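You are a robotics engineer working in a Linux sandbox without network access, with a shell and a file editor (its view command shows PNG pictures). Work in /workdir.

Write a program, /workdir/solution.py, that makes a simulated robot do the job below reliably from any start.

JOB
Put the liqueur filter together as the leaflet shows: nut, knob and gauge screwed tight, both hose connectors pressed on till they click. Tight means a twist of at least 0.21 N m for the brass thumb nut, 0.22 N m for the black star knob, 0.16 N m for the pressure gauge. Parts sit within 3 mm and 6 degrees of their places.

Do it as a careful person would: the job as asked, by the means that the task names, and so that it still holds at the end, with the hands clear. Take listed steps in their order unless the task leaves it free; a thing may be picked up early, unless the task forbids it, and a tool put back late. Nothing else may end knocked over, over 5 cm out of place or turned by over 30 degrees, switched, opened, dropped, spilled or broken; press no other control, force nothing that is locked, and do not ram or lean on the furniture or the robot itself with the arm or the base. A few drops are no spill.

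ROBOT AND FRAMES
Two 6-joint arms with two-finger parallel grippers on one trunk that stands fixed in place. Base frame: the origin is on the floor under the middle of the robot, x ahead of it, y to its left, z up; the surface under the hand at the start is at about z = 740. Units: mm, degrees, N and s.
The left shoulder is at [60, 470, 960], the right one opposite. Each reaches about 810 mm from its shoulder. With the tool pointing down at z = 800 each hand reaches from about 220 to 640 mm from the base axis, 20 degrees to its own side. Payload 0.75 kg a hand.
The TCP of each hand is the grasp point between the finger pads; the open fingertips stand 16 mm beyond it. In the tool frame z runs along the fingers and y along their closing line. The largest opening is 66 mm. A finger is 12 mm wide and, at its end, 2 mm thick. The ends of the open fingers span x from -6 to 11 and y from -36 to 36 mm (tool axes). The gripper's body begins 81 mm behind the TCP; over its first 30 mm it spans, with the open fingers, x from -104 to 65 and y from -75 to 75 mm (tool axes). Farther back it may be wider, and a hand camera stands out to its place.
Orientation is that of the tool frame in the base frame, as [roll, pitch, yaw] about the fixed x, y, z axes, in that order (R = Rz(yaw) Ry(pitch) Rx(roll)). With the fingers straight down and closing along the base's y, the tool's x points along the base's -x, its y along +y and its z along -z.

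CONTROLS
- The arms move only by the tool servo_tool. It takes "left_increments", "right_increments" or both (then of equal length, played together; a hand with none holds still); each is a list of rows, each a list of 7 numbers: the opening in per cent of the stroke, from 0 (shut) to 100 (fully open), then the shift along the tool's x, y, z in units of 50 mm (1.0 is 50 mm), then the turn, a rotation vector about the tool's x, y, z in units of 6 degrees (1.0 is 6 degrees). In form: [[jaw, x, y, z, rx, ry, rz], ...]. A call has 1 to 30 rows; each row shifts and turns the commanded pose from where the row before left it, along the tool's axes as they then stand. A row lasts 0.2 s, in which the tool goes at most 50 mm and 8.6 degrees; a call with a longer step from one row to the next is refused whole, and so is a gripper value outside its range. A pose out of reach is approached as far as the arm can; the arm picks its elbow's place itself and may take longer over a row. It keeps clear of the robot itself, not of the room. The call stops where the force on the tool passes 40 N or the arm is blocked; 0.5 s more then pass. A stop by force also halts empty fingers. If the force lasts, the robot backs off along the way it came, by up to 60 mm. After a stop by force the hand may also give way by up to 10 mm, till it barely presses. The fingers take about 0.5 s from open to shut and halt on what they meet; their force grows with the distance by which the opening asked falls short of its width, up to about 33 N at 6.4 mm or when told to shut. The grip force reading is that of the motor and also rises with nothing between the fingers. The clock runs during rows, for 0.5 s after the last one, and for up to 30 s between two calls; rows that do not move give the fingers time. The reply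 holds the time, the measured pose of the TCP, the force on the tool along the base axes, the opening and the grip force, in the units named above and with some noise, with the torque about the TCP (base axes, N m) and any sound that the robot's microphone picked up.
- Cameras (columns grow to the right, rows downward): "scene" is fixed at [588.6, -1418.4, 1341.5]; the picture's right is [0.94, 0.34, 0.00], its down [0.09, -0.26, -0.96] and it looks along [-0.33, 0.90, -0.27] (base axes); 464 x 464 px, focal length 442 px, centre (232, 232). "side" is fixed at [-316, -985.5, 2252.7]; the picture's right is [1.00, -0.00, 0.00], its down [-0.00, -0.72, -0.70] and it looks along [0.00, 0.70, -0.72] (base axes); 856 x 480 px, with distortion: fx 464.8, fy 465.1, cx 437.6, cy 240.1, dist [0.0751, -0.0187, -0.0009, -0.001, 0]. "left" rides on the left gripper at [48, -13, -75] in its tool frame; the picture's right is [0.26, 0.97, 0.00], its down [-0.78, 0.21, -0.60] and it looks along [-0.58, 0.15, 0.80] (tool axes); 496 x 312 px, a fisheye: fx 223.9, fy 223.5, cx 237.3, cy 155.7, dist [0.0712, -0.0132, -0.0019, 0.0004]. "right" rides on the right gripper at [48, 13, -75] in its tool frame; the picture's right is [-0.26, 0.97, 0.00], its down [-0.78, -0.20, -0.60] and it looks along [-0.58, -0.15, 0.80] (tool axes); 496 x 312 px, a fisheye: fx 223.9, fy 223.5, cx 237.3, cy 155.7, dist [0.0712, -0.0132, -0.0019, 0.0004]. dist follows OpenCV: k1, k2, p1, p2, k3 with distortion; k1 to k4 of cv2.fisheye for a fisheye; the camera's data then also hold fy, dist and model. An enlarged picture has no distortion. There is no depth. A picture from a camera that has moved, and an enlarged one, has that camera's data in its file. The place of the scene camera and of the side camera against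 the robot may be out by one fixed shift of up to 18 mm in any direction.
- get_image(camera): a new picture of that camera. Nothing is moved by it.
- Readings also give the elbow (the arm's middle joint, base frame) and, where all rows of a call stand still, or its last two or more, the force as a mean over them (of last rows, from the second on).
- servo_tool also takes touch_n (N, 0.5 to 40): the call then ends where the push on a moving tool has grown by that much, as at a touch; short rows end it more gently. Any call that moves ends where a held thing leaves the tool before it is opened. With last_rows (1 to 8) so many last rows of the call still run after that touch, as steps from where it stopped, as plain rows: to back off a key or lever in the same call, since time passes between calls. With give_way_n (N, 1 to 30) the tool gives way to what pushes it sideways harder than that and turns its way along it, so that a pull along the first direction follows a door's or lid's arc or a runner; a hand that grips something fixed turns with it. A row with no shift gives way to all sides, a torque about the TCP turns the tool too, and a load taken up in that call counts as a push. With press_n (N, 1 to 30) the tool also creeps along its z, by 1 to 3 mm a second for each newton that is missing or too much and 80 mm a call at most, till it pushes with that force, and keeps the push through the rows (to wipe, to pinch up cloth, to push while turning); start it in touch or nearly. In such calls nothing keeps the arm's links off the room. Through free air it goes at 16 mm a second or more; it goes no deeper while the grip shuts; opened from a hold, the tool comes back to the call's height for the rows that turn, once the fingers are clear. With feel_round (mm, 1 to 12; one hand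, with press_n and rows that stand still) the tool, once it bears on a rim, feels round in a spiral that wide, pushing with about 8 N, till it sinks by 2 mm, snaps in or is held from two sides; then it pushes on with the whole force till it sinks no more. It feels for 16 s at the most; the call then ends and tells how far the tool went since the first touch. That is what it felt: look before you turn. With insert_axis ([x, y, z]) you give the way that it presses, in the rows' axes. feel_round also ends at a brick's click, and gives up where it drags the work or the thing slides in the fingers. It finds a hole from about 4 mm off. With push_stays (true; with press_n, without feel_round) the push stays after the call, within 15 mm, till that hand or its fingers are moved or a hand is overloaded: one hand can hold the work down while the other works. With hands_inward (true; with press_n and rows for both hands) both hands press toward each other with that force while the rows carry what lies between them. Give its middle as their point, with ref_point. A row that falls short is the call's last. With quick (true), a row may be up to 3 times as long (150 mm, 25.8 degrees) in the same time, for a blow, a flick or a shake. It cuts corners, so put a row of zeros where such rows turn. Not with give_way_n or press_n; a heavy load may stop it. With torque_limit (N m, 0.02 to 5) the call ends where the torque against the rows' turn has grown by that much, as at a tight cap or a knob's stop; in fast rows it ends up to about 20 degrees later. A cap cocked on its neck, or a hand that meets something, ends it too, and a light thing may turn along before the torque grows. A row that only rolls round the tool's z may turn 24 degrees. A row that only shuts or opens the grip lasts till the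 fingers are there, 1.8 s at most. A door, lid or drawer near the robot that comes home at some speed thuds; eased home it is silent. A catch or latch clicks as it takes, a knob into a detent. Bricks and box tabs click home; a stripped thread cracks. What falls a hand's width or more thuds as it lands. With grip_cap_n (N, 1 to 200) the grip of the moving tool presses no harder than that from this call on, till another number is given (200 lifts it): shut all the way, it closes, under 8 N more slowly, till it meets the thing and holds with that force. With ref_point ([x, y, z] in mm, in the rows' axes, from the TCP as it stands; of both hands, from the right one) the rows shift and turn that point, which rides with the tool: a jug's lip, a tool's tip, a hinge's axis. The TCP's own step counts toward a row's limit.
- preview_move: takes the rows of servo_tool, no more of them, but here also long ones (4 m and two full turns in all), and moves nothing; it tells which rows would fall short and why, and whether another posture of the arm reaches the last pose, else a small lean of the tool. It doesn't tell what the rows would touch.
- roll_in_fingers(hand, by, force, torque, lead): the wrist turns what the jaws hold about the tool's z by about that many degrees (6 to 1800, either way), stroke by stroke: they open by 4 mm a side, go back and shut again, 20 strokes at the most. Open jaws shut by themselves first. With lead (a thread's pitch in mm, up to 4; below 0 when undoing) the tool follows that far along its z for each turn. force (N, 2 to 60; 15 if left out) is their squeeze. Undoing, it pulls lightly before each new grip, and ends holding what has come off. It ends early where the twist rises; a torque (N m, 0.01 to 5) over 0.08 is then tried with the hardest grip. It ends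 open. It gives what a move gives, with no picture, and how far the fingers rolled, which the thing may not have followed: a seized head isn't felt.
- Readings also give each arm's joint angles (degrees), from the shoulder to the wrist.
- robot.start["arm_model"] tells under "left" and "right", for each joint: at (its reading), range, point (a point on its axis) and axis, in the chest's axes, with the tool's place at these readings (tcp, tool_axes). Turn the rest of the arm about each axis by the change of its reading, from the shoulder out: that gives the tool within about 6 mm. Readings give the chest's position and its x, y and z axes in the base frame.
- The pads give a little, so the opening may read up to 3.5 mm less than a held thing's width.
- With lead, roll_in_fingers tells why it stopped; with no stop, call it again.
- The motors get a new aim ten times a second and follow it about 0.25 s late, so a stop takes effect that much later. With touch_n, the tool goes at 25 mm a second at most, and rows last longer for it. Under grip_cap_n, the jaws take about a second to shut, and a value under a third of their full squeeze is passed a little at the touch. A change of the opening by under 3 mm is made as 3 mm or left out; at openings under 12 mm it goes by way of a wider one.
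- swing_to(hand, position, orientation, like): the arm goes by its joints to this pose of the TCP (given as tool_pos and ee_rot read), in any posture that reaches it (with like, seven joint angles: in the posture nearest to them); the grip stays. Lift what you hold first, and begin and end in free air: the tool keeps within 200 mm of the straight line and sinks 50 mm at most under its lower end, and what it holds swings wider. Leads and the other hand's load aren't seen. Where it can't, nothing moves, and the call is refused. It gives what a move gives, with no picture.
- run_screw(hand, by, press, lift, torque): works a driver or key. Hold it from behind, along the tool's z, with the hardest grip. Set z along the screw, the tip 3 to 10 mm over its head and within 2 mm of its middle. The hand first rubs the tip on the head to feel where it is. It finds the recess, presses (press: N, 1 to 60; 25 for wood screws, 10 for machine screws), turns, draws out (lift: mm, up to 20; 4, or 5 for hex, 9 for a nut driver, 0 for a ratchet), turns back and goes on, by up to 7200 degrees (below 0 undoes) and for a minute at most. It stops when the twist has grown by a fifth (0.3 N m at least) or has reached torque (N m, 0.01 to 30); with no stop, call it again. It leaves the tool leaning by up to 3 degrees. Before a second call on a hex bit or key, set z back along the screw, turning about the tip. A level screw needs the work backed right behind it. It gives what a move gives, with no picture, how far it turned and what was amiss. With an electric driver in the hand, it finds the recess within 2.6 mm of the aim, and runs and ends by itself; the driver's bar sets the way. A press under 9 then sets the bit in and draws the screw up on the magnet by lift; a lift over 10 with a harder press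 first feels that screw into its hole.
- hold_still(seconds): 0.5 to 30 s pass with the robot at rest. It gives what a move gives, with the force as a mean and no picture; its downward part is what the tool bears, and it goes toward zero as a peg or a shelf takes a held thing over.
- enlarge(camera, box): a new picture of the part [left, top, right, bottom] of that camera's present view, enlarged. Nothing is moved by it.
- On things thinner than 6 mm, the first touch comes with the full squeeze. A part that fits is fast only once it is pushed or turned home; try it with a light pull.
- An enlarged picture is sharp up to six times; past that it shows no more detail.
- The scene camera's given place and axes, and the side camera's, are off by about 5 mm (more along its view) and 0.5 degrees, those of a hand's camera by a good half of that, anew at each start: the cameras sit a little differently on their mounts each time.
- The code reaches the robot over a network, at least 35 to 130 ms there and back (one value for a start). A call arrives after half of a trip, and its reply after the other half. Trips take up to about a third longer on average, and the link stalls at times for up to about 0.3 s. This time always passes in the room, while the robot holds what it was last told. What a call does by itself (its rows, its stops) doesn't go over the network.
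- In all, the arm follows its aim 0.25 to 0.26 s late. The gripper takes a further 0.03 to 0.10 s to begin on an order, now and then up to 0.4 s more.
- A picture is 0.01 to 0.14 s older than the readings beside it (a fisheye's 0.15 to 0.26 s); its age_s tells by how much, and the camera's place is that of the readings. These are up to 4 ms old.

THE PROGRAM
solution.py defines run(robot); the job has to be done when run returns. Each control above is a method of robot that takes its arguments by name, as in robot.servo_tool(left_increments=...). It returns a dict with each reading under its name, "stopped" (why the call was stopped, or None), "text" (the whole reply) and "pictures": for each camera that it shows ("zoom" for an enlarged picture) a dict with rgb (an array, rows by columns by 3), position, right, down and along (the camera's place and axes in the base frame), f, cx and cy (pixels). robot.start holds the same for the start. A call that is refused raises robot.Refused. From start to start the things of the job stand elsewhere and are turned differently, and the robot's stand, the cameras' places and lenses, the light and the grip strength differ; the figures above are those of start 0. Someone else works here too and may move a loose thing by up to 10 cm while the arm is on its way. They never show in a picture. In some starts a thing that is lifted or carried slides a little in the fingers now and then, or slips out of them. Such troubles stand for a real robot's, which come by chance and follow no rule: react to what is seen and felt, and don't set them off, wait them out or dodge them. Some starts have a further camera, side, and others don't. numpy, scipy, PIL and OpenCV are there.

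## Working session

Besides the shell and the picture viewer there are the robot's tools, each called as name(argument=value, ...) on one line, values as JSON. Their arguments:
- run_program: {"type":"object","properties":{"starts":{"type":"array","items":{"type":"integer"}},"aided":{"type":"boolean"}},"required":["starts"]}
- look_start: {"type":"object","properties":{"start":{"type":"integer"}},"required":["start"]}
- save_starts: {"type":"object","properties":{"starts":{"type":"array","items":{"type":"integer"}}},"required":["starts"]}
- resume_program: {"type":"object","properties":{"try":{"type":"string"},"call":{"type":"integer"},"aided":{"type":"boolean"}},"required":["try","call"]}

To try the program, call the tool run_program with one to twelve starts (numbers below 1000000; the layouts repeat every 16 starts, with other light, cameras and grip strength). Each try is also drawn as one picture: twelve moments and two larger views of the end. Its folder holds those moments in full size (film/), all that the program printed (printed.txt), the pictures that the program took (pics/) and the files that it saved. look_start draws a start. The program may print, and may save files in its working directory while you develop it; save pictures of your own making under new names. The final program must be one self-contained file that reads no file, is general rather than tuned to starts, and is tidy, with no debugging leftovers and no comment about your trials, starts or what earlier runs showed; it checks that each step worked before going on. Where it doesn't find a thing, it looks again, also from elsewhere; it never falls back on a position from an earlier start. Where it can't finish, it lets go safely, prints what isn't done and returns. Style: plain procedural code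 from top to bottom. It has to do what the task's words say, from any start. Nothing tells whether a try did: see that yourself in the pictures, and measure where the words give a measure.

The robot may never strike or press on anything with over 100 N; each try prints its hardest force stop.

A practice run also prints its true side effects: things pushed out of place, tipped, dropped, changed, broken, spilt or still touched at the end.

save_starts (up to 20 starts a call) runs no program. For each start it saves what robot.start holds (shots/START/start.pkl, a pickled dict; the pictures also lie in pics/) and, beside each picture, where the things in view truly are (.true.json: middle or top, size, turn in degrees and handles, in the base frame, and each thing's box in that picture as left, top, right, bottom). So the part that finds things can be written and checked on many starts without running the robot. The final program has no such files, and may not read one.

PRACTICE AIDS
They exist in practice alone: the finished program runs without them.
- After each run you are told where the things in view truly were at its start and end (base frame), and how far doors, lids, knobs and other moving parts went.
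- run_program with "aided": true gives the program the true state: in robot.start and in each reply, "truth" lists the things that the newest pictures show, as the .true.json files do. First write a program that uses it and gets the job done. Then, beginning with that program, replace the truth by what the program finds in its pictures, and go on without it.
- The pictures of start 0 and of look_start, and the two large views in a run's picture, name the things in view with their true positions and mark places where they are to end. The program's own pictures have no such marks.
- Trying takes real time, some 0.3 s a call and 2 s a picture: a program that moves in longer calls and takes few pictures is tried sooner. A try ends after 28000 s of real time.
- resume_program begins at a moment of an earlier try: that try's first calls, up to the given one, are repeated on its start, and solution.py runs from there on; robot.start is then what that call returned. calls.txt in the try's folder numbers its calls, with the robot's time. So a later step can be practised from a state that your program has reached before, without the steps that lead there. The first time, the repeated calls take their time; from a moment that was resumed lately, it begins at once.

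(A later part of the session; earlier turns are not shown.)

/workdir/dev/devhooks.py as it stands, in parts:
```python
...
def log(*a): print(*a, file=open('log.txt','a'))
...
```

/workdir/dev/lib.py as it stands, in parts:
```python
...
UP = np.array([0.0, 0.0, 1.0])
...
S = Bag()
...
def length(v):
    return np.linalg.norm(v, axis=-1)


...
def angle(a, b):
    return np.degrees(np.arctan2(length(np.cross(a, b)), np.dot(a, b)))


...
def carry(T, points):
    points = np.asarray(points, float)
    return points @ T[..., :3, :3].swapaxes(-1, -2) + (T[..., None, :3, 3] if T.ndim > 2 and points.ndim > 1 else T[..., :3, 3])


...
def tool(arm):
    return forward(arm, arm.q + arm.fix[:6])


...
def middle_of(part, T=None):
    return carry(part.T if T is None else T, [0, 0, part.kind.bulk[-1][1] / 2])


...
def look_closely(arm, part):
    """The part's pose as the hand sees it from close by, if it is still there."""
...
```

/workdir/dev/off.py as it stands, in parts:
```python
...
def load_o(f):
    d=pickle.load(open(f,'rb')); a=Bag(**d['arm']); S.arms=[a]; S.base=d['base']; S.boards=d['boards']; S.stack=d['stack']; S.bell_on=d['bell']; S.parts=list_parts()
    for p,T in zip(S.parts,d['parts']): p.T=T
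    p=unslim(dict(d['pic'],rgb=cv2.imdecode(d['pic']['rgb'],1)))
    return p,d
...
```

```bash
cd /workdir/dev && cat build.py mk.sh t_full.py t_common.py devhooks.py 2>/dev/null; ls; cat h9.py h10.py lg.sh
```

```text
import glob,sys
src=''.join(open(f).read()+'\n\n' for f in sorted(glob.glob('/workdir/dev/src/s*.py'))).rstrip()+'\n'
if len(sys.argv)>1: src+='\n\n'+open('/workdir/dev/devhooks.py').read()+'\n\n'+open(sys.argv[1]).read()
open('/workdir/solution.py','w').write(src)
open('/workdir/dev/lib.py','w').write(''.join(open(f).read()+'\n\n' for f in sorted(glob.glob('/workdir/dev/src/s*.py'))))
#!/bin/bash
cd /workdir; cat dev/t_common.py $1 > /tmp/t.py; python3 dev/build.py /tmp/t.py; python3 -m py_compile solution.py
def run(robot): full(robot)
def true_on_base(part):
    if not S.truth0: return
    T=peek(S.base[:3,3]+UP*80,110) or []; B=[t for t in T if t['name']=='filter base']; c=[t for t in T if t['name']==part.name]
    if B and c:
        M=inverse(base_pose(*B[0]['centre'][:2],B[0]['yaw'])); t=min(c,key=lambda t:length(carry(M,t['centre'])-part.place-UP*5))
        log('TRUE',part.name,(carry(M,t['centre'])-UP*part.kind.bulk[-1][1]/2).round(1),'tilt',t['tilt'],'yaw',t['yaw'],'base',B[0]['centre'],B[0]['yaw'])
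    else: log('TRUE',part.name,'not seen')
def idx(part): return [p is part for p in S.parts].index(True)
def hook(name,after=None,before=None):
    G=globals(); f0=G[name]
    def w(*a,**k):
        if before: before(*a)
        r=f0(*a,**k)
        if after: after(r,*a)
        return r
    G[name]=w
def _ti(s,*a): Exception.__init__(s,*a); log('TROUBLE',*a,_chain())
Trouble.__init__=_ti
real_run=run
def hooks():
    trace()
    def done(r,part):
        true_on_base(part); k=idx(part); log('DONE',k,part.name,round(S.reply['t'])); S.next=k+1; save_state(str(k+1))
    hook('fit_in',done)
    def seen(T,arm,part,hs):
        log('PIN',part.name,f'm{BEST[0]:.2f} s{BEST[1]:.2f}',None if T is None else ((carry(inverse(S.base),T[:3,3])-part.place).round(1),round(angle(T[:3,2],UP),1)),'' if T is None else err(part,T)); shot('pin',part.kind.shape,T)
    hook('see_on_pin',seen)
    hook('put_on',lambda r,arm,site:(log('PUT',r,round(height(arm,site),1),'drop',site.drop),true_on_base(arm.held)))
    hook('plan_turning',lambda p,part:log('TURN',p.grip.arm.name,p.grip.lean,p.first,p.last))
    def tw(r,arm,grip):
        extra=''
        if S.truth0 and 'tighten' in _chain()+_sys._getframe(2).f_code.co_name:
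            part=S.parts[S.next]; T=peek(S.base[:3,3]+UP*80,110) or []; c=[t for t in T if t['name']==part.name]; B=[t for t in T if t['name']=='filter base']
            if c and B: extra='yaw %.0f z %.0f base %.0f'%(c[0]['yaw'],c[0]['centre'][2],B[0]['yaw'])
        log('TWIST %.2f'%r,'q6 %.2f'%(-arm.torque@arm.read[:3,2]),'hand %.1f'%bearing((tool(arm)@grip.G)[:3,0]),'T',arm.torque,'F',arm.force,extra)
    hook('twist',tw)
    hook('tighten',lambda r,arm,grip,run,need,idle:log('TIGHT',r,round(run),round(idle,2)))
    hook('find_again',lambda r,part,near:log('FOUND',part.name,middle_of(part).round(),part.T[:3,2].round(2)))
    hook('nudge',lambda r,ring,side:(log('NUDGE',S.base[:3,:3].T@side),true_on_base(ring)))
    hook('deliver',lambda r,part:save_state('on%d'%idx(part)))
def _begin(robot,b=begin):
    b(Counted(robot)); S.fixed={k:{a:b for a,b in v.items() if a!='rgb'} for k,v in robot.start['pictures'].items()}
    S.truth0=robot.start.get('truth'); S.next=0
def full(robot):
    globals()['begin']=_begin
    def ready(r):
        log('SURVEY',S.reply['t'],[p.name for p in S.parts if p.T is None]); save_state('0'); hooks()
    hook('get_ready',ready)
    real_run(robot); log('END',S.reply['t'])
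def resume(robot,path,upto=14):
    load_state(robot,path); hooks()
    for part in S.parts[S.next:upto]: persist(fit_in,take_stock,part)
    persist(stand_clear,lambda:None); log('END',S.reply['t'])
import pickle, time, os
np.set_printoptions(suppress=True, precision=2, linewidth=200)
def log(*a): print(*a, file=open('log.txt','a'))
def truth(name, reply=None):
    return [t for t in (reply or S.robot.start)['truth'] if t['name'] == name]
def slim(pic):
    return {k: (v.name if k == 'arm' else v) for k, v in vars(pic).items() if k not in ('soft', 'covered', 'tone')}
class Counted:
    def __init__(s, robot, n=0): s.r, s.n, s.start = robot, n, robot.start
    def __getattr__(s, k):
        f = getattr(s.r, k)
        if k == 'Refused': return f
        def g(*a, **o):
            s.n += 1
            s.last = f(*a, **o)
            return s.last
        return g
def save_state(tag):
    d = {k: v for k, v in vars(S).items() if k not in ('robot', 'last')}
    pickle.dump((d, S.robot.n), open('state_%s.pkl' % tag, 'wb')); log('STATE', tag, 'call', S.robot.n)
def load_state(robot, path):
    d, n = pickle.load(open('/workdir/runs/' + path, 'rb')); vars(S).update(d); S.robot = Counted(robot, n)
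    for p, q in zip(S.parts, list_parts()): p.kind, p.place, p.hover, p.shunned = q.kind, q.place, q.hover, []
KEPT = []
def keep(tag, pic, **more):
    n = len(KEPT); KEPT.append(tag)
    pickle.dump(dict(slim(pic), tag=tag, fix=pic.arm.fix.copy(), mount=pic.arm.mount, truth=S.reply.get('truth'), **more), open('k%03d_%s.pkl' % (n, tag), 'wb'))
    return pic
def say(tag, arm):
    r = S.reply
    log(tag, 'n', S.robot.n, 't', r['t'], 'stop', r['stopped'], 'pos', tool(arm)[:3, 3], 'F', arm.force, 'T', arm.torque, 'w', arm.width, 'g', r[arm.name + '_gripper_force'],
        {k: v for k, v in r.items() if not k.startswith(('left', 'right', 'chest')) and k not in ('t', 'stopped', 'text', 'pictures', 'truth', 'arm_model')} or '')
def peek(point, half=60, cam='scene'):
    c = S.fixed[cam]; d = np.array(point, float) - c['position']; z = d @ c['along']
    u, v, h = c['cx'] + c['f'] * (d @ c['right']) / z, c['cy'] + c['f'] * (d @ c['down']) / z, max(c['f'] * half / z, 25)
    r = S.robot.enlarge(camera=cam, box=[int(u - h), int(v - h), int(u + h), int(v + h)])
    return r.get('truth')
import sys as _sys
def _chain():
    f=_sys._getframe(2); names=[]
    while f and len(names)<4:
        n=f.f_code.co_name
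        if n not in ('follow','w','run','<module>','persist','_ti','full','resume','<lambda>'): names.append(n)
        if n=='run': break
        f=f.f_back
    return '<'.join(names[:3])
def truth_of(part,near):
    c=[t for t in (S.reply.get('truth') or []) if t['name']==part.name]
    return min(c,key=lambda t:length(t['centre']-near)) if c else None
def trace():
    G=globals(); s0=send
    def w(arm,aims,**o):
        try: r=s0(arm,aims,**o)
        except Trouble: log('SLIP',S.reply['stopped'],arm.width,S.reply.get('heard'),tool(arm)[:3,3].round()); raise
        R=S.reply; T=tool(arm)
        more={k:v for k,v in R.items() if not k.startswith(('left','right','chest')) and k not in ('t','stopped','text','pictures','truth','arm_model')}
        loc=carry(inverse(S.base),(T@arm.G if arm.held else T)[:3,3]) if S.base is not None else T[:3,3]
        log(f"  {S.robot.n} {R['t']:.0f}s {arm.name[0]} {_chain()} r{len(aims)} {'P' if arm.held else 'T'}{loc.round(1)} F{arm.force.round(0)} Tz{arm.torque@T[:3,2]:.2f} w{arm.width}",(r or '').replace('stopped in ','')[:90],{k:v for k,v in more.items() if not k.startswith('stop')} or '')
        return r
    G['send']=w
    c0=closeup
    def c(arm,points,margin=6):
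        p=c0(arm,points,margin); S.last=p; S.tr=S.robot.last.get('truth') or []; S.lastn=S.robot.n; return p
    G['closeup']=c
    def wrap_(name,after):
        f0=G[name]
        def w(*a,**k):
            r=f0(*a,**k); after(r,*a); return r
        G[name]=w
    def err(part,T):
        c=[t for t in S.tr if t['name']==part.name]; B=[t for t in S.tr if t['name']=='filter base']
        if not c: return ''
        t=min(c,key=lambda t:length(t['centre']-middle_of(part,T))); out=f"err{(middle_of(part,T)-t['centre']).round(1)} tilt {angle(T[:3,2],UP):.1f}/{t['tilt']}"
        if B: out+=f" true on base {carry(inverse(base_pose(*B[0]['centre'][:2],B[0]['yaw'])),t['centre']).round(1)}"
        return out
    def shot(tag,shape,T):
        p=S.last; im=np.ascontiguousarray(np.clip(p.rgb*1.2,0,255).astype(np.uint8))
        if T is not None:
            for u in outline(p,shape,T)[1]: cv2.circle(im,(int((u[0]-.5)*16),int((u[1]-.5)*16)),12,(0,255,0),-1,cv2.LINE_AA,4)
        cv2.imwrite('o%04d_%s.jpg'%(S.lastn,tag),im[...,::-1])
        pickle.dump(dict(pic=dict(slim(p),rgb=cv2.imencode('.png',p.rgb)[1]),arm=dict(vars(p.arm),open_view=None,held=p.arm.held and S.parts.index(p.arm.held) if 0 else None),T=T,truth=S.tr,base=S.base,boards=S.boards,stack=S.stack,bell=S.bell_on,
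            parts=[q.T for q in S.parts],held=[k for k,q in enumerate(S.parts) if q is p.arm.held]),open('o%04d_%s.p'%(S.lastn,tag),'wb'))
    G['shot']=shot; G['err']=err
    f0=fit_part; best=[0,0,0]
    def fp(*a):
        r=f0(*a)
        if best[2]!=S.robot.n: best[:]=0,0,S.robot.n
        if r.merit>best[0]: best[:2]=r.merit,r.score
        return r
    G['fit_part']=fp; G['BEST']=best
    def a1(r,arm,part): log(f'LOOK {part.name} m{best[0]:.2f} s{best[1]:.2f}', 'GONE' if r is None else f'moved{(middle_of(part,r)-middle_of(part)).round(1)} '+err(part,r)); shot('look',part.kind.shape,r)
    wrap_('look_closely',a1)
    def a2(r,arm): log(f'HAND {r} m{best[0]:.2f} s{best[1]:.2f} G{middle_of(arm.held,arm.G).round(1)} ax{arm.G[:3,2].round(3)}',err(arm.held,tool(arm)@arm.G)); shot('hand',arm.held.kind.shape,arm.G)
    wrap_('look_in_hand',a2)
    def a3(r,arm):
        B=[t for t in S.tr if t['name']=='filter base']
        log('BASE',None if r is None else (r[:3,3].round(1),round(bearing(r[:,0]),1),r[:2,2].round(3)),B and (B[0]['centre'],B[0]['yaw'])); shot('base',base_shape(True,S.stack,S.bell_on),r)
    wrap_('sight_base',a3)
    def a4(r,part,*a): log(f"PLAN {part.name} {r.grip.arm.name} lean {r.grip.lean} z{r.grip.z} open {r.ways[0].opening} cost {r.cost:.1f} stop {None if r.stop is None else (r.stop[:3,3].round(),r.stop[:3,2].round(1))}")
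    wrap_('plan_carry',a4)
JL=[]
def record():
    G=globals(); s0=send
    def w(arm,aims,**o):
        q0,a0=arm.q.copy(),backward(arm,arm.aim); r=s0(arm,aims,**o)
        JL.append(dict(arm=arm.name,q0=q0,a0=a0,aims=backward(arm,np.array(aims)),q=arm.q.copy(),stop=r,held=arm.held and arm.held.kind.name,t=S.reply['t'],F=arm.force,T=arm.torque,o=o,chain=_chain()))
        pickle.dump(JL,open('joints.pkl','wb')); return r
    G['send']=w
__pycache__
a1.py
a10.py
a11.py
a2.py
a3.py
a4.py
a5.py
a6.py
a7.py
a8.py
a9.py
b1.py
b2.py
b3.py
b4.py
b5.py
b6.py
b7.py
b8.py
bell_pics.pkl
build.py
c1.py
c10.py
c11.py
c12.py
c2.py
c3.py
c4.py
c5.py
c6.py
c7.py
c8.py
c9.py
cam0.py
d1.py
d2.py
d3.py
d4.py
devhooks.py
dims.py
e1.py
e2.py
e3.py
e4.py
e5.py
errs.pkl
ex.py
f1.py
f2.py
f3.py
fails.py
fit0.py
g.pkl
g1.py
g2.py
g3.py
g4.py
h1.py
h10.py
h2.py
h3.py
h4.py
h5.py
h6.py
h7.py
h8.py
h9.py
kin0.py
lg.sh
lib.py
look.pkl
m_left.png
m_right.png
mk.sh
mont.py
off.py
plot.py
seats.pkl
src
sub.py
summ.py
sv
t_a.py
t_cal.py
t_common.py
t_e1.py
t_e2.py
t_e3.py
t_e4.py
t_e5.py
t_e6.py
t_f.py
t_fric.py
t_full.py
t_g.py
t_h.py
t_i.py
t_res.py
t_sv.py
v.png
va.png
vb.png
views.pkl
views2.pkl
world.py
from off import *
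import pickle,glob,lib,time,re
from multiprocessing import Pool
def names(s):
    return [re.match(r'LOOK (.*?) m\d',l)[1] for l in open(f'../runs/029_start{s}/log.txt') if l.startswith('LOOK')]
def job(a):
    f,name=a
    p,d=load_o(f); c=[q for q in S.parts if q.name==name and q.T is not None]
    part=min(c,key=lambda q:length(middle_of(q)-carry(p.tool,[0,0,50])))
    t=[t for t in d['truth'] if t['name']==part.name]
    lib.closeup=lambda *a:p
    last=[]; f0=lib.polish
    def pol(*a): r=f0(*a); last.append(r); return r
    lib.polish=pol; T=look_closely(p.arm,part); lib.polish=f0
    b=max(last,key=lambda r:r.merit)
    def e(T):
        if T is None or not t: return None
        u=min(t,key=lambda u:length(u['centre']-middle_of(part,T))); return np.r_[middle_of(part,T)-u['centre'],angle(T[:3,2],UP)-u['tilt']]
    return f[17:25],name,p.arm.name,e(d['T']),e(T),b.score,b.merit,t and min(length(u['centre']-middle_of(part)) for u in t)
if __name__=='__main__':
    J=[a for s in (49,50,51,52,53,54,56,57,58,59,61,62) for a in zip(sorted(glob.glob(f'../runs/029_start{s}/o*_look.p')),names(s))]
    R=Pool(2).map(job,J); pickle.dump(R,open('look.pkl','wb'))
    for f,name,arm,e0,e1,s,m,far in R:
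        if e0 is None or e1 is None or length(e0[:3]-e1[:3])>1.5 or abs(e0[3]-e1[3])>2: print(f,name[:14],arm[0],None if e0 is None else e0.round(),None if e1 is None else e1.round(),f's{s:.2f} m{m:.2f}',far and round(far))
    print(len(R))
from off import *
import lib
ims=[]
for f in sys.argv[1:]:
    p,d=load_o(f'../runs/029_start{f}_look.p'); part=S.parts[9]; lib.closeup=lambda *a:p
    last=[]; f0=lib.polish
    def pol(*a): r=f0(*a); last.append(r); return r
    lib.polish=pol; T=look_closely(p.arm,part); lib.polish=f0
    print(f,[(round(r.score,2),round(r.merit,2),round(r.colour,2)) for r in last])
    b=last[0]; im=big(p,1.2,1.15); dots(im,outline(p,BELL.shape,b.T)[1],1.2); ims.append(im)
show(ims)
#!/bin/bash
# lg.sh run_start [pattern]  : headline lines of a log
grep -E "${2:-SURVEY|PLAN|PUT|TRUE|PIN|DONE|TROUBLE|SLIP|FOUND|TURN|TIGHT|GONE|END|heard}" /workdir/runs/$1/log.txt | cut -c1-${W:-190}
```

```bash
cd /workdir/dev && python3 build.py && cat off.py && cat > h11.py <<'E'
from off import *
import pickle,glob,lib,time,re
from multiprocessing import Pool
def names(s):
    return [re.match(r'LOOK (.*?) m\d',l)[1] for l in open(f'../runs/029_start{s}/log.txt') if l.startswith('LOOK')]
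def job(a):
    f,name=a
    p,d=load_o(f); c=[q for q in S.parts if q.name==name and q.T is not None]
    part=min(c,key=lambda q:length(middle_of(q)-carry(p.tool,[0,0,50])))
    t=[t for t in d['truth'] if t['name']==part.name]
    lib.closeup=lambda *a:p
    last=[]; f0=lib.polish
    def pol(*a): r=f0(*a); last.append(r); return r
    lib.polish=pol; T=look_closely(p.arm,part); lib.polish=f0
    def e(T):
        if T is None or not t: return None
        u=min(t,key=lambda u:length(u['centre']-middle_of(part,T))); return np.r_[middle_of(part,T)-u['centre'],angle(T[:3,2],UP)-u['tilt']]
    return f[17:25],name,p.arm.name,length(p.tool[:3,3]-middle_of(part)),[(r.score,r.colour,r.merit,e(r.T),angle(r.T[:3,2],part.T[:3,2])) for r in last],T is not None,t and min(length(u['centre']-middle_of(part)) for u in t)
if __name__=='__main__':
    J=[a for s in (49,50,51,52,53,54,56,57,58,59,61,62) for a in zip(sorted(glob.glob(f'../runs/029_start{s}/o*_look.p')),names(s))]
    R=Pool(2).map(job,J); pickle.dump(R,open('look2.pkl','wb'))
E
python3 h11.py; python3 - <<'E'
import pickle,numpy as np
np.set_printoptions(suppress=True,precision=0,linewidth=200)
R=pickle.load(open('/workdir/dev/look2.pkl','rb'))
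for f,name,arm,dist,fits,ok,far in R:
    if 'bell' in name and (fits[0][0]<0.55) or fits[0][2]<0.25 or (far and far>9):
        print(f,name[:10],round(dist),ok,far and round(far),[(round(s,2),round(c,2),round(m,2),None if e is None else e.round(),round(a)) for s,c,m,e,a in fits])
E
```

```text
import pickle,sys,numpy as np,cv2
import lib
from lib import *
np.set_printoptions(suppress=True,precision=2,linewidth=200)
def restore(arms):
    S.arms=[Bag(**a) for a in arms]; S.stack=0.; S.bell_on=False
def unslim(d):
    p=Bag(**d); p.tone=None; p.arm=[a for a in S.arms if a.name==d['arm']][0]
    p.soft=16*np.sqrt(cv2.GaussianBlur(p.rgb.astype(np.float32),(0,0),0.8)+6); p.covered=finger_mask(p); return p
def big(p,s=2,gain=1): return cv2.resize(np.clip(p.rgb*float(gain),0,255).astype(np.uint8),None,fx=s,fy=s,interpolation=cv2.INTER_CUBIC)
def dots(im,uv,s=2,col=(0,255,0),r=1.):
    for u in np.atleast_2d(uv):
        if abs(u).max()<5000: cv2.circle(im,(int((u[0]*s-.5)*16),int((u[1]*s-.5)*16)),int(r*16),col,-1,cv2.LINE_AA,4)
def show(ims,cols=3,f='/workdir/dev/v.png'):
    H=max(i.shape[0] for i in ims); W=max(i.shape[1] for i in ims); M=np.zeros((H*((len(ims)+cols-1)//cols),W*min(cols,len(ims)),3),np.uint8)
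    for k,i in enumerate(ims): M[H*(k//cols):H*(k//cols)+i.shape[0],W*(k%cols):W*(k%cols)+i.shape[1]]=i
    cv2.imwrite(f,M[...,::-1])
def load_state(path):
    d,n=pickle.load(open('/workdir/runs/'+path,'rb')); vars(S).update(d)
def kept(f):
    d=pickle.load(open(f,'rb')); p=Bag(**d); p.tone=None; a=[a for a in S.arms if a.name==d['arm']][0] if hasattr(S,'arms') else Bag(name=d['arm'],side=1 if d['arm']=='left' else -1,tint=np.ones(3))
    p.arm=Bag(**dict(vars(a),fix=d['fix'],mount=d['mount']))
    lib.touch_up(p) if hasattr(lib,'touch_up') else None
    if not hasattr(p,'soft'): p.soft=16*np.sqrt(cv2.GaussianBlur(p.rgb.astype(np.float32),(0,0),0.8)+6); p.covered=finger_mask(p)
    return p
def load_sv(path):
    D=pickle.load(open(path,'rb')); S.arms=[Bag(**a) for a in D['arms']]; S.stack=0.; S.bell_on=False; S.base=D['base']; S.boards=[]; S.parts=list_parts()
    for a in S.arms:
        if not hasattr(a,'seat'): a.seat=np.zeros(3)
    return D
def crop(p,T,part,size=230,r=42,col=(0,255,0),gain=1.):
    c=middle_of(part,T); r=max(r,part.kind.bulk[-1][1]*.65); uv=pixels(p,c); h=r*p.f/carry(inverse(p.T),c)[2]; s=size/(2*h)
    M=np.array([[s,0,-(uv[0]-h)*s+(s-1)/2],[0,s,-(uv[1]-h)*s+(s-1)/2]]); im=cv2.warpAffine(np.clip(p.rgb*gain,0,255).astype(np.uint8),M,(size,size),flags=cv2.INTER_CUBIC)
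    if col: dots(im,(outline(p,part.kind.shape,T)[1]-uv+h)*s,1,col,.8)
    return im
def true_pose(D,part,k=0):
    B=[t for t in D['truth'].values() if t['name']=='filter base'][0]; M=S.base@inverse(base_pose(*B['centre'][:2],B['yaw']))
    t=[t for t in D['truth'].values() if t['name']==part.name][k]
    return upright(carry(M,t['centre'])-UP*part.kind.bulk[-1][1]/2),t.get('tilt',0)
def load_o(f):
    d=pickle.load(open(f,'rb')); a=Bag(**d['arm']); S.arms=[a]; S.base=d['base']; S.boards=d['boards']; S.stack=d['stack']; S.bell_on=d['bell']; S.parts=list_parts()
    for p,T in zip(S.parts,d['parts']): p.T=T
    p=unslim(dict(d['pic'],rgb=cv2.imdecode(d['pic']['rgb'],1)))
    return p,d
def which(d):
    if d['held']: return S.parts[d['held'][0]]
    return min([p for p in S.parts if p.T is not None],key=lambda p:length(middle_of(p)-middle_of(p,d['T'])))
import json,glob as _g
from PIL import Image
def pic_of(run,n):
    f=_g.glob(f'/workdir/runs/{run}/pics/{n:03d}_*.json'); f=[x for x in f if 'true' not in x][0]
    d=json.load(open(f)); d['rgb']=np.array(Image.open(f.replace('.json','.png')).convert('RGB')); return d
def survey_pics(run):
    names=sorted(_g.glob(f'/workdir/runs/{run}/pics/*.png')); ns=[int(f.split('/')[-1].split('_')[0]) for f in names]
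    z=[n for n,f in zip(ns,names) if 'zoom' in f]
    k0=next(k for k in range(len(z)-19) if all(z[k+2*j+1]==z[k+2*j]+1 for j in range(10)) and ns.index(z[k+19])-ns.index(z[k])==19)
    P=[]
    for k,n in enumerate(z[k0:k0+20]):
        a=S.arms[k<10]; a.width=66.; P.append(develop(a,pic_of(run,n)))
    return P
49/o0223 yellow fil 71 False 61 [(0.03, 0.0, np.float64(0.0), array([12., 59., -0.,  0.]), 0), (0.12, 0.27, np.float64(0.05), array([12., 52., 12., 36.]), 36)]
51/o0617 clear filt 123 True 10 [(0.61, 0.47, np.float64(0.41), array([ 7.,  7., -0.,  0.]), 0)]
51/o0619 clear filt 80 True 10 [(0.6, 0.38, np.float64(0.36), array([ 7.,  7., -1.,  0.]), 0)]
51/o0662 black star 32 True 10 [(0.78, 0.65, np.float64(0.53), array([8., 5., 0., 0.]), 0)]
51/o0834 pressure g 94 True 10 [(0.68, 0.84, np.float64(0.47), array([8., 7., 1., 0.]), 1)]
51/o0836 pressure g 28 True 10 [(0.69, 0.7, np.float64(0.45), array([8., 7., 1., 0.]), 0)]
51/o1262 red hose c 76 True 11 [(0.66, 0.42, np.float64(0.39), array([10.,  7., -0.,  1.]), 3), (0.66, 0.42, np.float64(0.4), array([10.,  7., -0., -0.]), 2)]
51/o1264 red hose c 22 True 12 [(0.63, 0.35, np.float64(0.31), array([ 9.,  7., -0.,  1.]), 0), (0.61, 0.34, np.float64(0.31), array([ 9.,  7., -0.,  2.]), 1)]
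51/o1320 blue hose  24 True 10 [(0.72, 0.55, np.float64(0.53), array([ 8.,  4., -1.,  1.]), 1), (0.76, 0.54, np.float64(0.56), array([ 8.,  4., -1., -0.]), 2)]
52/o0127 blue space 32 True 5 [(0.69, 0.17, np.float64(0.23), array([-2.,  5., -2., -1.]), 1)]
52/o0629 clear filt 114 True 16 [(0.12, 0.32, np.float64(0.05), array([-7., -9.,  3., -3.]), 2), (0.58, 0.47, np.float64(0.23), array([-1.,  5., -2.,  0.]), 176), (0.15, 0.28, np.float64(0.05), array([ -9., -12.,  28., -90.]), 87)]
52/o0669 clear filt 84 True 6 [(0.26, 0.4, np.float64(0.09), array([-11., -14.,  -3.,   0.]), 176), (0.32, 0.39, np.float64(0.11), array([-4.,  2.,  2., -1.]), 4), (0.47, 0.44, np.float64(0.2), array([-2.,  5., -2.,  1.]), 4)]
52/o0679 clear filt 78 False 6 [(0.27, 0.42, np.float64(0.11), array([-4.,  1., -0.,  6.]), 3), (0.29, 0.47, np.float64(0.14), array([-2.,  3., -0.,  3.]), 3), (0.31, 0.49, np.float64(0.16), array([-2.,  3., -1.,  2.]), 3)]
52/o0720 clear filt 79 True 6 [(0.37, 0.36, np.float64(0.13), array([-11., -15.,  -2.,  -1.]), 177), (0.49, 0.47, np.float64(0.22), array([-1.,  4., -2.,  1.]), 4), (0.28, 0.44, np.float64(0.11), array([-3.,  2., -2.,  4.]), 2)]
52/o0729 clear filt 80 True 6 [(0.26, 0.35, np.float64(0.15), array([-1.,  8.,  3.,  4.]), 1), (0.27, 0.37, np.float64(0.16), array([-2.,  4.,  1.,  5.]), 0), (0.46, 0.51, np.float64(0.33), array([-2.,  4., -3., -0.]), 5)]
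52/o0732 clear filt 116 True 17 [(0.2, 0.19, np.float64(0.05), array([ -8., -12.,  -1.,   3.]), 1), (0.62, 0.43, np.float64(0.19), array([-0.,  4., -1.,  0.]), 178), (0.12, 0.36, np.float64(0.04), array([ -8., -22.,  21.,   0.]), 44)]
52/o0772 clear filt 78 True 4 [(0.5, 0.45, np.float64(0.21), array([-1.,  4., -2.,  1.]), 2), (0.5, 0.46, np.float64(0.21), array([-1.,  4., -2.,  1.]), 2), (0.5, 0.45, np.float64(0.21), array([-1.,  4., -2.,  1.]), 1)]
52/o0774 clear filt 29 True 4 [(0.35, 0.42, np.float64(0.13), array([-3.,  1., -1.,  3.]), 2), (0.37, 0.47, np.float64(0.15), array([-11., -15.,  -3.,   2.]), 176), (0.55, 0.44, np.float64(0.22), array([-1.,  4., -2.,  1.]), 1)]
52/o0783 clear filt 113 True 17 [(0.59, 0.44, np.float64(0.2), array([-1.,  4., -1.,  0.]), 179), (0.59, 0.44, np.float64(0.2), array([-1.,  4., -1.,  0.]), 179), (0.19, 0.29, np.float64(0.06), array([-11., -17.,  30., -82.]), 98)]
52/o0787 clear filt 76 True 9 [(0.57, 0.44, np.float64(0.22), array([-1.,  5., -2.,  1.]), 1), (0.58, 0.45, np.float64(0.23), array([-1.,  5., -2.,  1.]), 0), (0.49, 0.43, np.float64(0.18), array([-2.,  4., -1.,  2.]), 2)]
52/o0789 clear filt 29 False 8 [(0.35, 0.36, np.float64(0.13), array([-0.,  6., -2.,  5.]), 3), (0.41, 0.39, np.float64(0.16), array([ 1.,  8., -4.,  3.]), 0), (0.36, 0.34, np.float64(0.1), array([-5.,  3.,  4., 11.]), 9)]
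52/o0830 clear filt 105 True 13 [(0.48, 0.38, np.float64(0.16), array([ 1.,  9., -2.,  0.]), 177), (0.34, 0.48, np.float64(0.14), array([-2.,  0., -1.,  4.]), 177), (0.15, 0.4, np.float64(0.05), array([-10., -17.,   7.,  -3.]), 69)]
52/o0834 clear filt 75 True 9 [(0.62, 0.42, np.float64(0.21), array([-1.,  5., -2.,  0.]), 0), (0.6, 0.42, np.float64(0.21), array([-1.,  5., -2.,  0.]), 0)]
52/o0836 clear filt 32 True 8 [(0.28, 0.34, np.float64(0.1), array([ 1.,  6., -1., 10.]), 7), (0.46, 0.41, np.float64(0.15), array([-1.,  4., -3.,  3.]), 0), (0.35, 0.37, np.float64(0.13), array([ 1.,  9., -4.,  5.]), 2)]
52/o0877 clear filt 71 True 4 [(0.5, 0.44, np.float64(0.22), array([-1.,  4., -2.,  1.]), 1), (0.51, 0.45, np.float64(0.22), array([-1.,  4., -2.,  1.]), 1), (0.54, 0.43, np.float64(0.23), array([-1.,  5., -3.,  0.]), 1)]
52/o0879 clear filt 30 False 5 [(0.36, 0.43, np.float64(0.14), array([-2.,  3., -2.,  3.]), 2), (0.32, 0.36, np.float64(0.13), array([ 0.,  6., -4.,  4.]), 3), (0.42, 0.44, np.float64(0.17), array([-1.,  4., -3.,  2.]), 1)]
52/o0900 clear filt 103 True 16 [(0.59, 0.51, np.float64(0.2), array([-2.,  2., -0.,  0.]), 177), (0.59, 0.51, np.float64(0.2), array([-2.,  2., -0.,  0.]), 177), (0.59, 0.51, np.float64(0.2), array([-2.,  2., -0.,  0.]), 177)]
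52/o0908 clear filt 102 True 16 [(0.54, 0.48, np.float64(0.18), array([-2.,  2., -1.,  0.]), 180), (0.38, 0.46, np.float64(0.12), array([-4., -0., -3.,  4.]), 176), (0.53, 0.45, np.float64(0.17), array([-2.,  1.,  0., -0.]), 180)]
52/o0916 clear filt 103 True 16 [(0.56, 0.5, np.float64(0.19), array([-2.,  2., -1.,  0.]), 180), (0.55, 0.5, np.float64(0.19), array([-2.,  2., -0.,  0.]), 180), (0.57, 0.49, np.float64(0.19), array([-2.,  2., -1.,  0.]), 180)]
52/o0929 clear filt 106 True 16 [(0.6, 0.53, np.float64(0.22), array([-2.,  2., -1.,  0.]), 180), (0.6, 0.53, np.float64(0.22), array([-2.,  2., -1.,  0.]), 180), (0.14, 0.34, np.float64(0.05), array([-0., -6.,  1., -0.]), 9)]
52/o0937 clear filt 103 True 15 [(0.54, 0.48, np.float64(0.18), array([-2.,  2., -0.,  0.]), 180), (0.54, 0.48, np.float64(0.18), array([-2.,  2., -0.,  0.]), 180), (0.23, 0.26, np.float64(0.07), array([ -9., -11.,   0.,   3.]), 3)]
52/o0945 clear filt 102 True 15 [(0.55, 0.5, np.float64(0.19), array([-2.,  2., -0.,  0.]), 180), (0.56, 0.5, np.float64(0.19), array([-2.,  2., -0.,  0.]), 180), (0.12, 0.36, np.float64(0.04), array([ -2., -10.,   2.,   2.]), 24)]
52/o0953 clear filt 103 True 16 [(0.18, 0.31, np.float64(0.06), array([-11., -15.,   1.,   4.]), 1), (0.58, 0.48, np.float64(0.19), array([-2.,  2., -0.,  0.]), 177), (0.56, 0.47, np.float64(0.18), array([-1.,  1.,  1.,  0.]), 177)]
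52/o0966 clear filt 113 True 16 [(0.19, 0.33, np.float64(0.07), array([ -9., -11.,   1.,   3.]), 1), (0.59, 0.51, np.float64(0.2), array([-2.,  2., -0.,  0.]), 177), (0.14, 0.3, np.float64(0.04), array([ -1., -12.,   1.,  -0.]), 17)]
52/o0982 clear filt 113 True 15 [(0.56, 0.48, np.float64(0.18), array([-2.,  2., -0.,  0.]), 180), (0.56, 0.48, np.float64(0.18), array([-2.,  2., -0.,  0.]), 180), (0.57, 0.48, np.float64(0.19), array([-2.,  2., -1.,  0.]), 180)]
52/o0990 clear filt 110 True 16 [(0.53, 0.48, np.float64(0.17), array([-2.,  1.,  0.,  0.]), 180), (0.54, 0.46, np.float64(0.17), array([-2.,  1.,  1., -0.]), 180), (0.48, 0.21, np.float64(0.11), array([-4., -2., -1.,  0.]), 180)]
52/o1003 clear filt 113 True 16 [(0.2, 0.34, np.float64(0.07), array([-6., -6., -0.,  5.]), 2), (0.63, 0.59, np.float64(0.24), array([-2.,  2., -1.,  0.]), 177), (0.16, 0.3, np.float64(0.05), array([-1., -8.,  5., -3.]), 6)]
52/o1011 clear filt 109 True 16 [(0.55, 0.48, np.float64(0.18), array([-2.,  2., -0.,  0.]), 180), (0.55, 0.48, np.float64(0.18), array([-2.,  2., -0.,  0.]), 180), (0.56, 0.49, np.float64(0.18), array([-2.,  2., -0.,  0.]), 180)]
52/o1019 clear filt 108 True 15 [(0.47, 0.41, np.float64(0.14), array([ 0.,  6., -1.,  0.]), 180), (0.54, 0.45, np.float64(0.17), array([-1.,  1.,  1., -0.]), 180), (0.1, 0.47, np.float64(0.04), array([ 0., -6.,  2.,  3.]), 23)]
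52/o1027 clear filt 107 True 16 [(0.2, 0.26, np.float64(0.06), array([ -9., -11.,   1.,   5.]), 3), (0.57, 0.46, np.float64(0.18), array([-2.,  2., -0.,  0.]), 177), (0.59, 0.46, np.float64(0.18), array([-2.,  2., -0.,  0.]), 177)]
52/o1075 clear filt 114 True 3 [(0.6, 0.27, np.float64(0.21), array([-2.,  3., -1.,  0.]), 1), (0.38, 0.37, np.float64(0.12), array([-11., -13.,  -1.,   2.]), 178)]
53/o0881 blue hose  35 True 9 [(0.5, 0.36, np.float64(0.3), array([ 3.,  9., -2.,  5.]), 3), (0.54, 0.35, np.float64(0.32), array([ 3.,  9., -1.,  1.]), 0), (0.53, 0.36, np.float64(0.32), array([ 3.,  9., -1.,  2.]), 0)]
54/o0552 clear filt 120 True 14 [(0.37, 0.34, np.float64(0.17), array([ 9.,  4.,  1., -0.]), 1), (0.69, 0.34, np.float64(0.25), array([-4., -1.,  1.,  0.]), 179), (0.3, 0.27, np.float64(0.13), array([13.,  6.,  0., -2.]), 1)]
54/o0557 clear filt 32 True 4 [(0.52, 0.41, np.float64(0.34), array([-4., -2.,  0., -0.]), 0), (0.52, 0.41, np.float64(0.34), array([-4., -2.,  0., -0.]), 0), (0.34, 0.42, np.float64(0.22), array([-1., -1.,  0.,  0.]), 1)]
56/o0127 blue space 31 True 9 [(0.65, 0.76, np.float64(0.46), array([-7.,  4., -3.,  0.]), 0)]
56/o0173 brown filt 31 True 11 [(0.76, 0.75, np.float64(0.53), array([-10.,   2.,  -2.,   0.]), 0)]
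56/o0205 blue space 32 False 65 [(0.02, 0.0, np.float64(0.0), array([ 33., -57.,   6.,  16.]), 0)]
56/o0215 blue space 32 True 9 [(0.85, 0.76, np.float64(0.41), array([-7.,  4., -4.,  0.]), 0)]
56/o0303 blue space 33 True 9 [(0.65, 0.7, np.float64(0.45), array([-8.,  3., -3.,  0.]), 1)]
56/o0334 white filt 83 True 10 [(0.83, 0.9, np.float64(0.6), array([-9.,  4., -2.,  1.]), 1)]
56/o0336 white filt 30 True 10 [(0.86, 0.9, np.float64(0.5), array([-9.,  4., -2., -0.]), 2)]
56/o0395 blue space 73 True 9 [(0.8, 0.78, np.float64(0.54), array([-10.,   2.,  -3.,  -1.]), 1)]
56/o0397 blue space 36 True 11 [(0.77, 0.68, np.float64(0.41), array([-9.,  2., -4.,  1.]), 2)]
56/o0728 pressure g 87 True 9 [(0.55, 0.86, np.float64(0.39), array([-7.,  2.,  0.,  0.]), 2), (0.55, 0.86, np.float64(0.39), array([-7.,  2.,  0.,  1.]), 2)]
56/o1033 red hose c 80 True 10 [(0.6, 0.55, np.float64(0.45), array([-7.,  1., -2.,  2.]), 1), (0.66, 0.54, np.float64(0.49), array([-7.,  2., -1.,  0.]), 2)]
58/o0516 clear filt 77 True 4 [(0.54, 0.42, np.float64(0.26), array([-3., -1., -1.,  0.]), 1), (0.54, 0.47, np.float64(0.28), array([-3., -1., -1.,  0.]), 1)]
59/o0682 clear filt 113 True 7 [(0.43, 0.28, np.float64(0.21), array([ 5.,  1., -3.,  2.]), 2), (0.44, 0.29, np.float64(0.17), array([-4., 16., -4.,  2.]), 178), (0.36, 0.25, np.float64(0.17), array([ 5., -0., -5., -2.]), 2)]
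59/o0684 clear filt 77 True 6 [(0.38, 0.21, np.float64(0.14), array([ 5., -0., -2.,  1.]), 1), (0.46, 0.48, np.float64(0.21), array([-4., 16., -5.,  0.]), 179), (0.47, 0.22, np.float64(0.19), array([ 4.,  1., -4.,  1.]), 0)]
59/o1070 pressure g 79 False 140 [(0.16, 0.54, np.float64(0.11), array([131., -32.,  -2.,  83.]), 4), (0.12, 0.25, np.float64(0.05), array([136., -45.,  -8.,  56.]), 178), (0.15, 0.69, np.float64(0.1), array([131., -29.,  -3.,  63.]), 19)]
59/o1396 red hose c 75 True 7 [(0.49, 0.52, np.float64(0.22), array([ 2.,  3., -8., 18.]), 18), (0.3, 0.59, np.float64(0.22), array([  3.,  -6.,  -8., -24.]), 24)]
59/o1404 red hose c 73 True 9 [(0.42, 0.4, np.float64(0.22), array([ 1.,  7., -8.,  7.]), 14), (0.52, 0.56, np.float64(0.3), array([ 2., -2., -4., 17.]), 23)]
59/o1408 red hose c 62 True 9 [(0.26, 0.32, np.float64(0.13), array([ 0., -2., -4., 15.]), 3), (0.29, 0.5, np.float64(0.19), array([ -1.,   5.,  -8., -14.]), 49)]
59/o1412 red hose c 56 True 9 [(0.62, 0.6, np.float64(0.41), array([ 1.,  6., -6., -4.]), 29)]
59/o1415 red hose c 70 True 9 [(0.43, 0.42, np.float64(0.23), array([ 1.,  7., -7.,  2.]), 6), (0.56, 0.55, np.float64(0.34), array([ 3., -6., -6., 14.]), 18)]
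59/o1419 red hose c 59 True 8 [(0.21, 0.14, np.float64(0.05), array([ 1., -9., -6., 12.]), 3), (0.43, 0.43, np.float64(0.24), array([  0.,   7.,  -6., -10.]), 23)]
59/o1429 red hose c 59 True 10 [(0.5, 0.49, np.float64(0.3), array([ 1.,  6., -7., -3.]), 7), (0.48, 0.5, np.float64(0.29), array([ 1.,  7., -7., -5.]), 5)]
59/o1431 red hose c 22 True 9 [(0.64, 0.46, np.float64(0.37), array([ 1.,  6., -7.,  1.]), 3)]
59/o1434 red hose c 74 True 9 [(0.52, 0.44, np.float64(0.29), array([ 1.,  7., -7.,  4.]), 3), (0.43, 0.61, np.float64(0.32), array([ 2., -7., -6.,  3.]), 3)]
59/o1436 red hose c 25 True 10 [(0.5, 0.42, np.float64(0.24), array([ 1.,  3., -6.,  9.]), 5), (0.4, 0.58, np.float64(0.3), array([  3., -12.,  -6.,  -6.]), 10)]
59/o1445 red hose c 65 True 7 [(0.45, 0.45, np.float64(0.23), array([ 1.,  4., -7., 11.]), 2), (0.34, 0.49, np.float64(0.22), array([  2.,  -3.,  -7., -22.]), 35)]
59/o1447 red hose c 29 True 8 [(0.47, 0.57, np.float64(0.22), array([ 1.,  3., -7., 17.]), 7), (0.47, 0.57, np.float64(0.31), array([  1.,   5.,  -7., -12.]), 23)]
59/o1453 red hose c 75 True 10 [(0.51, 0.43, np.float64(0.27), array([ 1.,  8., -6.,  7.]), 1), (0.81, 0.63, np.float64(0.57), array([ 1.,  4., -1.,  2.]), 4)]
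59/o1455 red hose c 27 True 10 [(0.55, 0.53, np.float64(0.25), array([ 1.,  3., -7., 17.]), 10), (0.47, 0.56, np.float64(0.3), array([  1.,   6.,  -7., -10.]), 18)]
59/o1458 red hose c 70 True 9 [(0.46, 0.39, np.float64(0.24), array([ 1.,  6., -6., -2.]), 7), (0.46, 0.61, np.float64(0.34), array([ 3., -7., -6.,  4.]), 14)]
59/o1461 red hose c 72 True 9 [(0.53, 0.56, np.float64(0.37), array([ 4., -7., -7.,  5.]), 3), (0.57, 0.56, np.float64(0.34), array([ 3., -5., -6., 14.]), 10)]
62/o0507 clear filt 71 True 6 [(0.27, 0.45, np.float64(0.17), array([ 3., -4.,  1.,  6.]), 3), (0.26, 0.36, np.float64(0.15), array([ -4., -16.,  -1.,  -3.]), 177), (0.48, 0.41, np.float64(0.29), array([ 4., -4., -2.,  0.]), 5)]
62/o0509 clear filt 28 True 5 [(0.39, 0.47, np.float64(0.25), array([ 3., -4., -2.,  2.]), 1), (0.57, 0.49, np.float64(0.37), array([ 3., -4., -3., -0.]), 3), (0.44, 0.48, np.float64(0.28), array([ 3., -4., -2.,  2.]), 1)]
62/o0524 clear filt 112 True 5 [(0.14, 0.22, np.float64(0.05), array([ 2., -8.,  1., -0.]), 3), (0.46, 0.32, np.float64(0.16), array([-4.,  9., -1., -1.]), 179), (0.14, 0.37, np.float64(0.05), array([-4., 12.,  3.,  3.]), 3)]
62/o0532 clear filt 112 True 4 [(0.41, 0.23, np.float64(0.16), array([ 3., -3., -1.,  2.]), 2), (0.41, 0.23, np.float64(0.12), array([-6., 12., -2.,  2.]), 178), (0.54, 0.23, np.float64(0.21), array([ 3., -3., -2.,  1.]), 1)]
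62/o0534 clear filt 76 False 5 [(0.31, 0.23, np.float64(0.11), array([ 2., -4.,  1.,  3.]), 1), (0.28, 0.22, np.float64(0.1), array([ 2., -4.,  1.,  3.]), 1), (0.14, 0.38, np.float64(0.06), array([-5.,  7.,  0.,  0.]), 3)]
62/o0582 clear filt 110 True 5 [(0.54, 0.25, np.float64(0.22), array([ 3., -3., -1.,  1.]), 1), (0.58, 0.25, np.float64(0.24), array([ 3., -3., -2.,  0.]), 1), (0.43, 0.23, np.float64(0.17), array([ 3., -3., -1.,  2.]), 2)]
62/o0584 clear filt 75 False 5 [(0.3, 0.24, np.float64(0.11), array([ 2., -5.,  2.,  3.]), 1), (0.29, 0.25, np.float64(0.11), array([ 2., -5.,  2.,  3.]), 1), (0.15, 0.24, np.float64(0.06), array([-0., -8.,  0., -0.]), 5)]
62/o0588 clear filt 113 True 14 [(0.21, 0.37, np.float64(0.08), array([-2.,  4., -1.,  6.]), 3), (0.59, 0.34, np.float64(0.17), array([ 3., -4., -1.,  1.]), 177), (0.08, 0.38, np.float64(0.03), array([-2., -0.,  2.,  3.]), 4)]
62/o0592 clear filt 109 True 9 [(0.46, 0.22, np.float64(0.17), array([ 3., -3., -1.,  2.]), 1), (0.63, 0.21, np.float64(0.24), array([ 3., -3., -2.,  0.]), 0), (0.11, 0.23, np.float64(0.03), array([  4., -15.,   2.,   4.]), 175)]
62/o0594 clear filt 76 False 5 [(0.32, 0.23, np.float64(0.11), array([ 2., -4.,  1.,  3.]), 1), (0.41, 0.23, np.float64(0.15), array([ 3., -3., -1.,  2.]), 1), (0.3, 0.23, np.float64(0.11), array([ 2., -4.,  1.,  3.]), 1)]
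62/o0602 clear filt 112 True 4 [(0.43, 0.23, np.float64(0.17), array([ 3., -3., -1.,  2.]), 1), (0.44, 0.24, np.float64(0.18), array([ 3., -3., -1.,  2.]), 1), (0.43, 0.23, np.float64(0.17), array([ 3., -3., -1.,  2.]), 1)]
62/o0604 clear filt 76 False 5 [(0.3, 0.23, np.float64(0.11), array([ 2., -4.,  1.,  3.]), 1), (0.3, 0.23, np.float64(0.11), array([ 2., -4.,  1.,  3.]), 1), (0.42, 0.25, np.float64(0.16), array([ 3., -3., -1.,  2.]), 1)]
62/o0612 clear filt 114 True 4 [(0.45, 0.22, np.float64(0.17), array([ 3., -3., -1.,  2.]), 2), (0.63, 0.21, np.float64(0.24), array([ 3., -3., -3.,  0.]), 0), (0.1, 0.33, np.float64(0.04), array([-8.,  8.,  2.,  3.]), 7)]
62/o0614 clear filt 74 True 5 [(0.28, 0.23, np.float64(0.1), array([ 3., -3.,  2.,  3.]), 1), (0.48, 0.34, np.float64(0.17), array([-6., 13., -2.,  0.]), 177), (0.56, 0.22, np.float64(0.21), array([ 3., -3., -1.,  1.]), 2)]
62/o0629 clear filt 112 True 4 [(0.45, 0.2, np.float64(0.16), array([ 3., -3., -1.,  2.]), 2), (0.64, 0.19, np.float64(0.22), array([ 3., -3., -2.,  0.]), 1), (0.2, 0.32, np.float64(0.07), array([-9., 17., -1.,  1.]), 1)]
62/o0631 clear filt 79 False 5 [(0.42, 0.26, np.float64(0.16), array([ 3., -3., -1.,  2.]), 2), (0.47, 0.33, np.float64(0.16), array([-7., 12., -3.,  0.]), 180), (0.1, 0.41, np.float64(0.05), array([-5.,  6.,  1., -0.]), 3)]
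```

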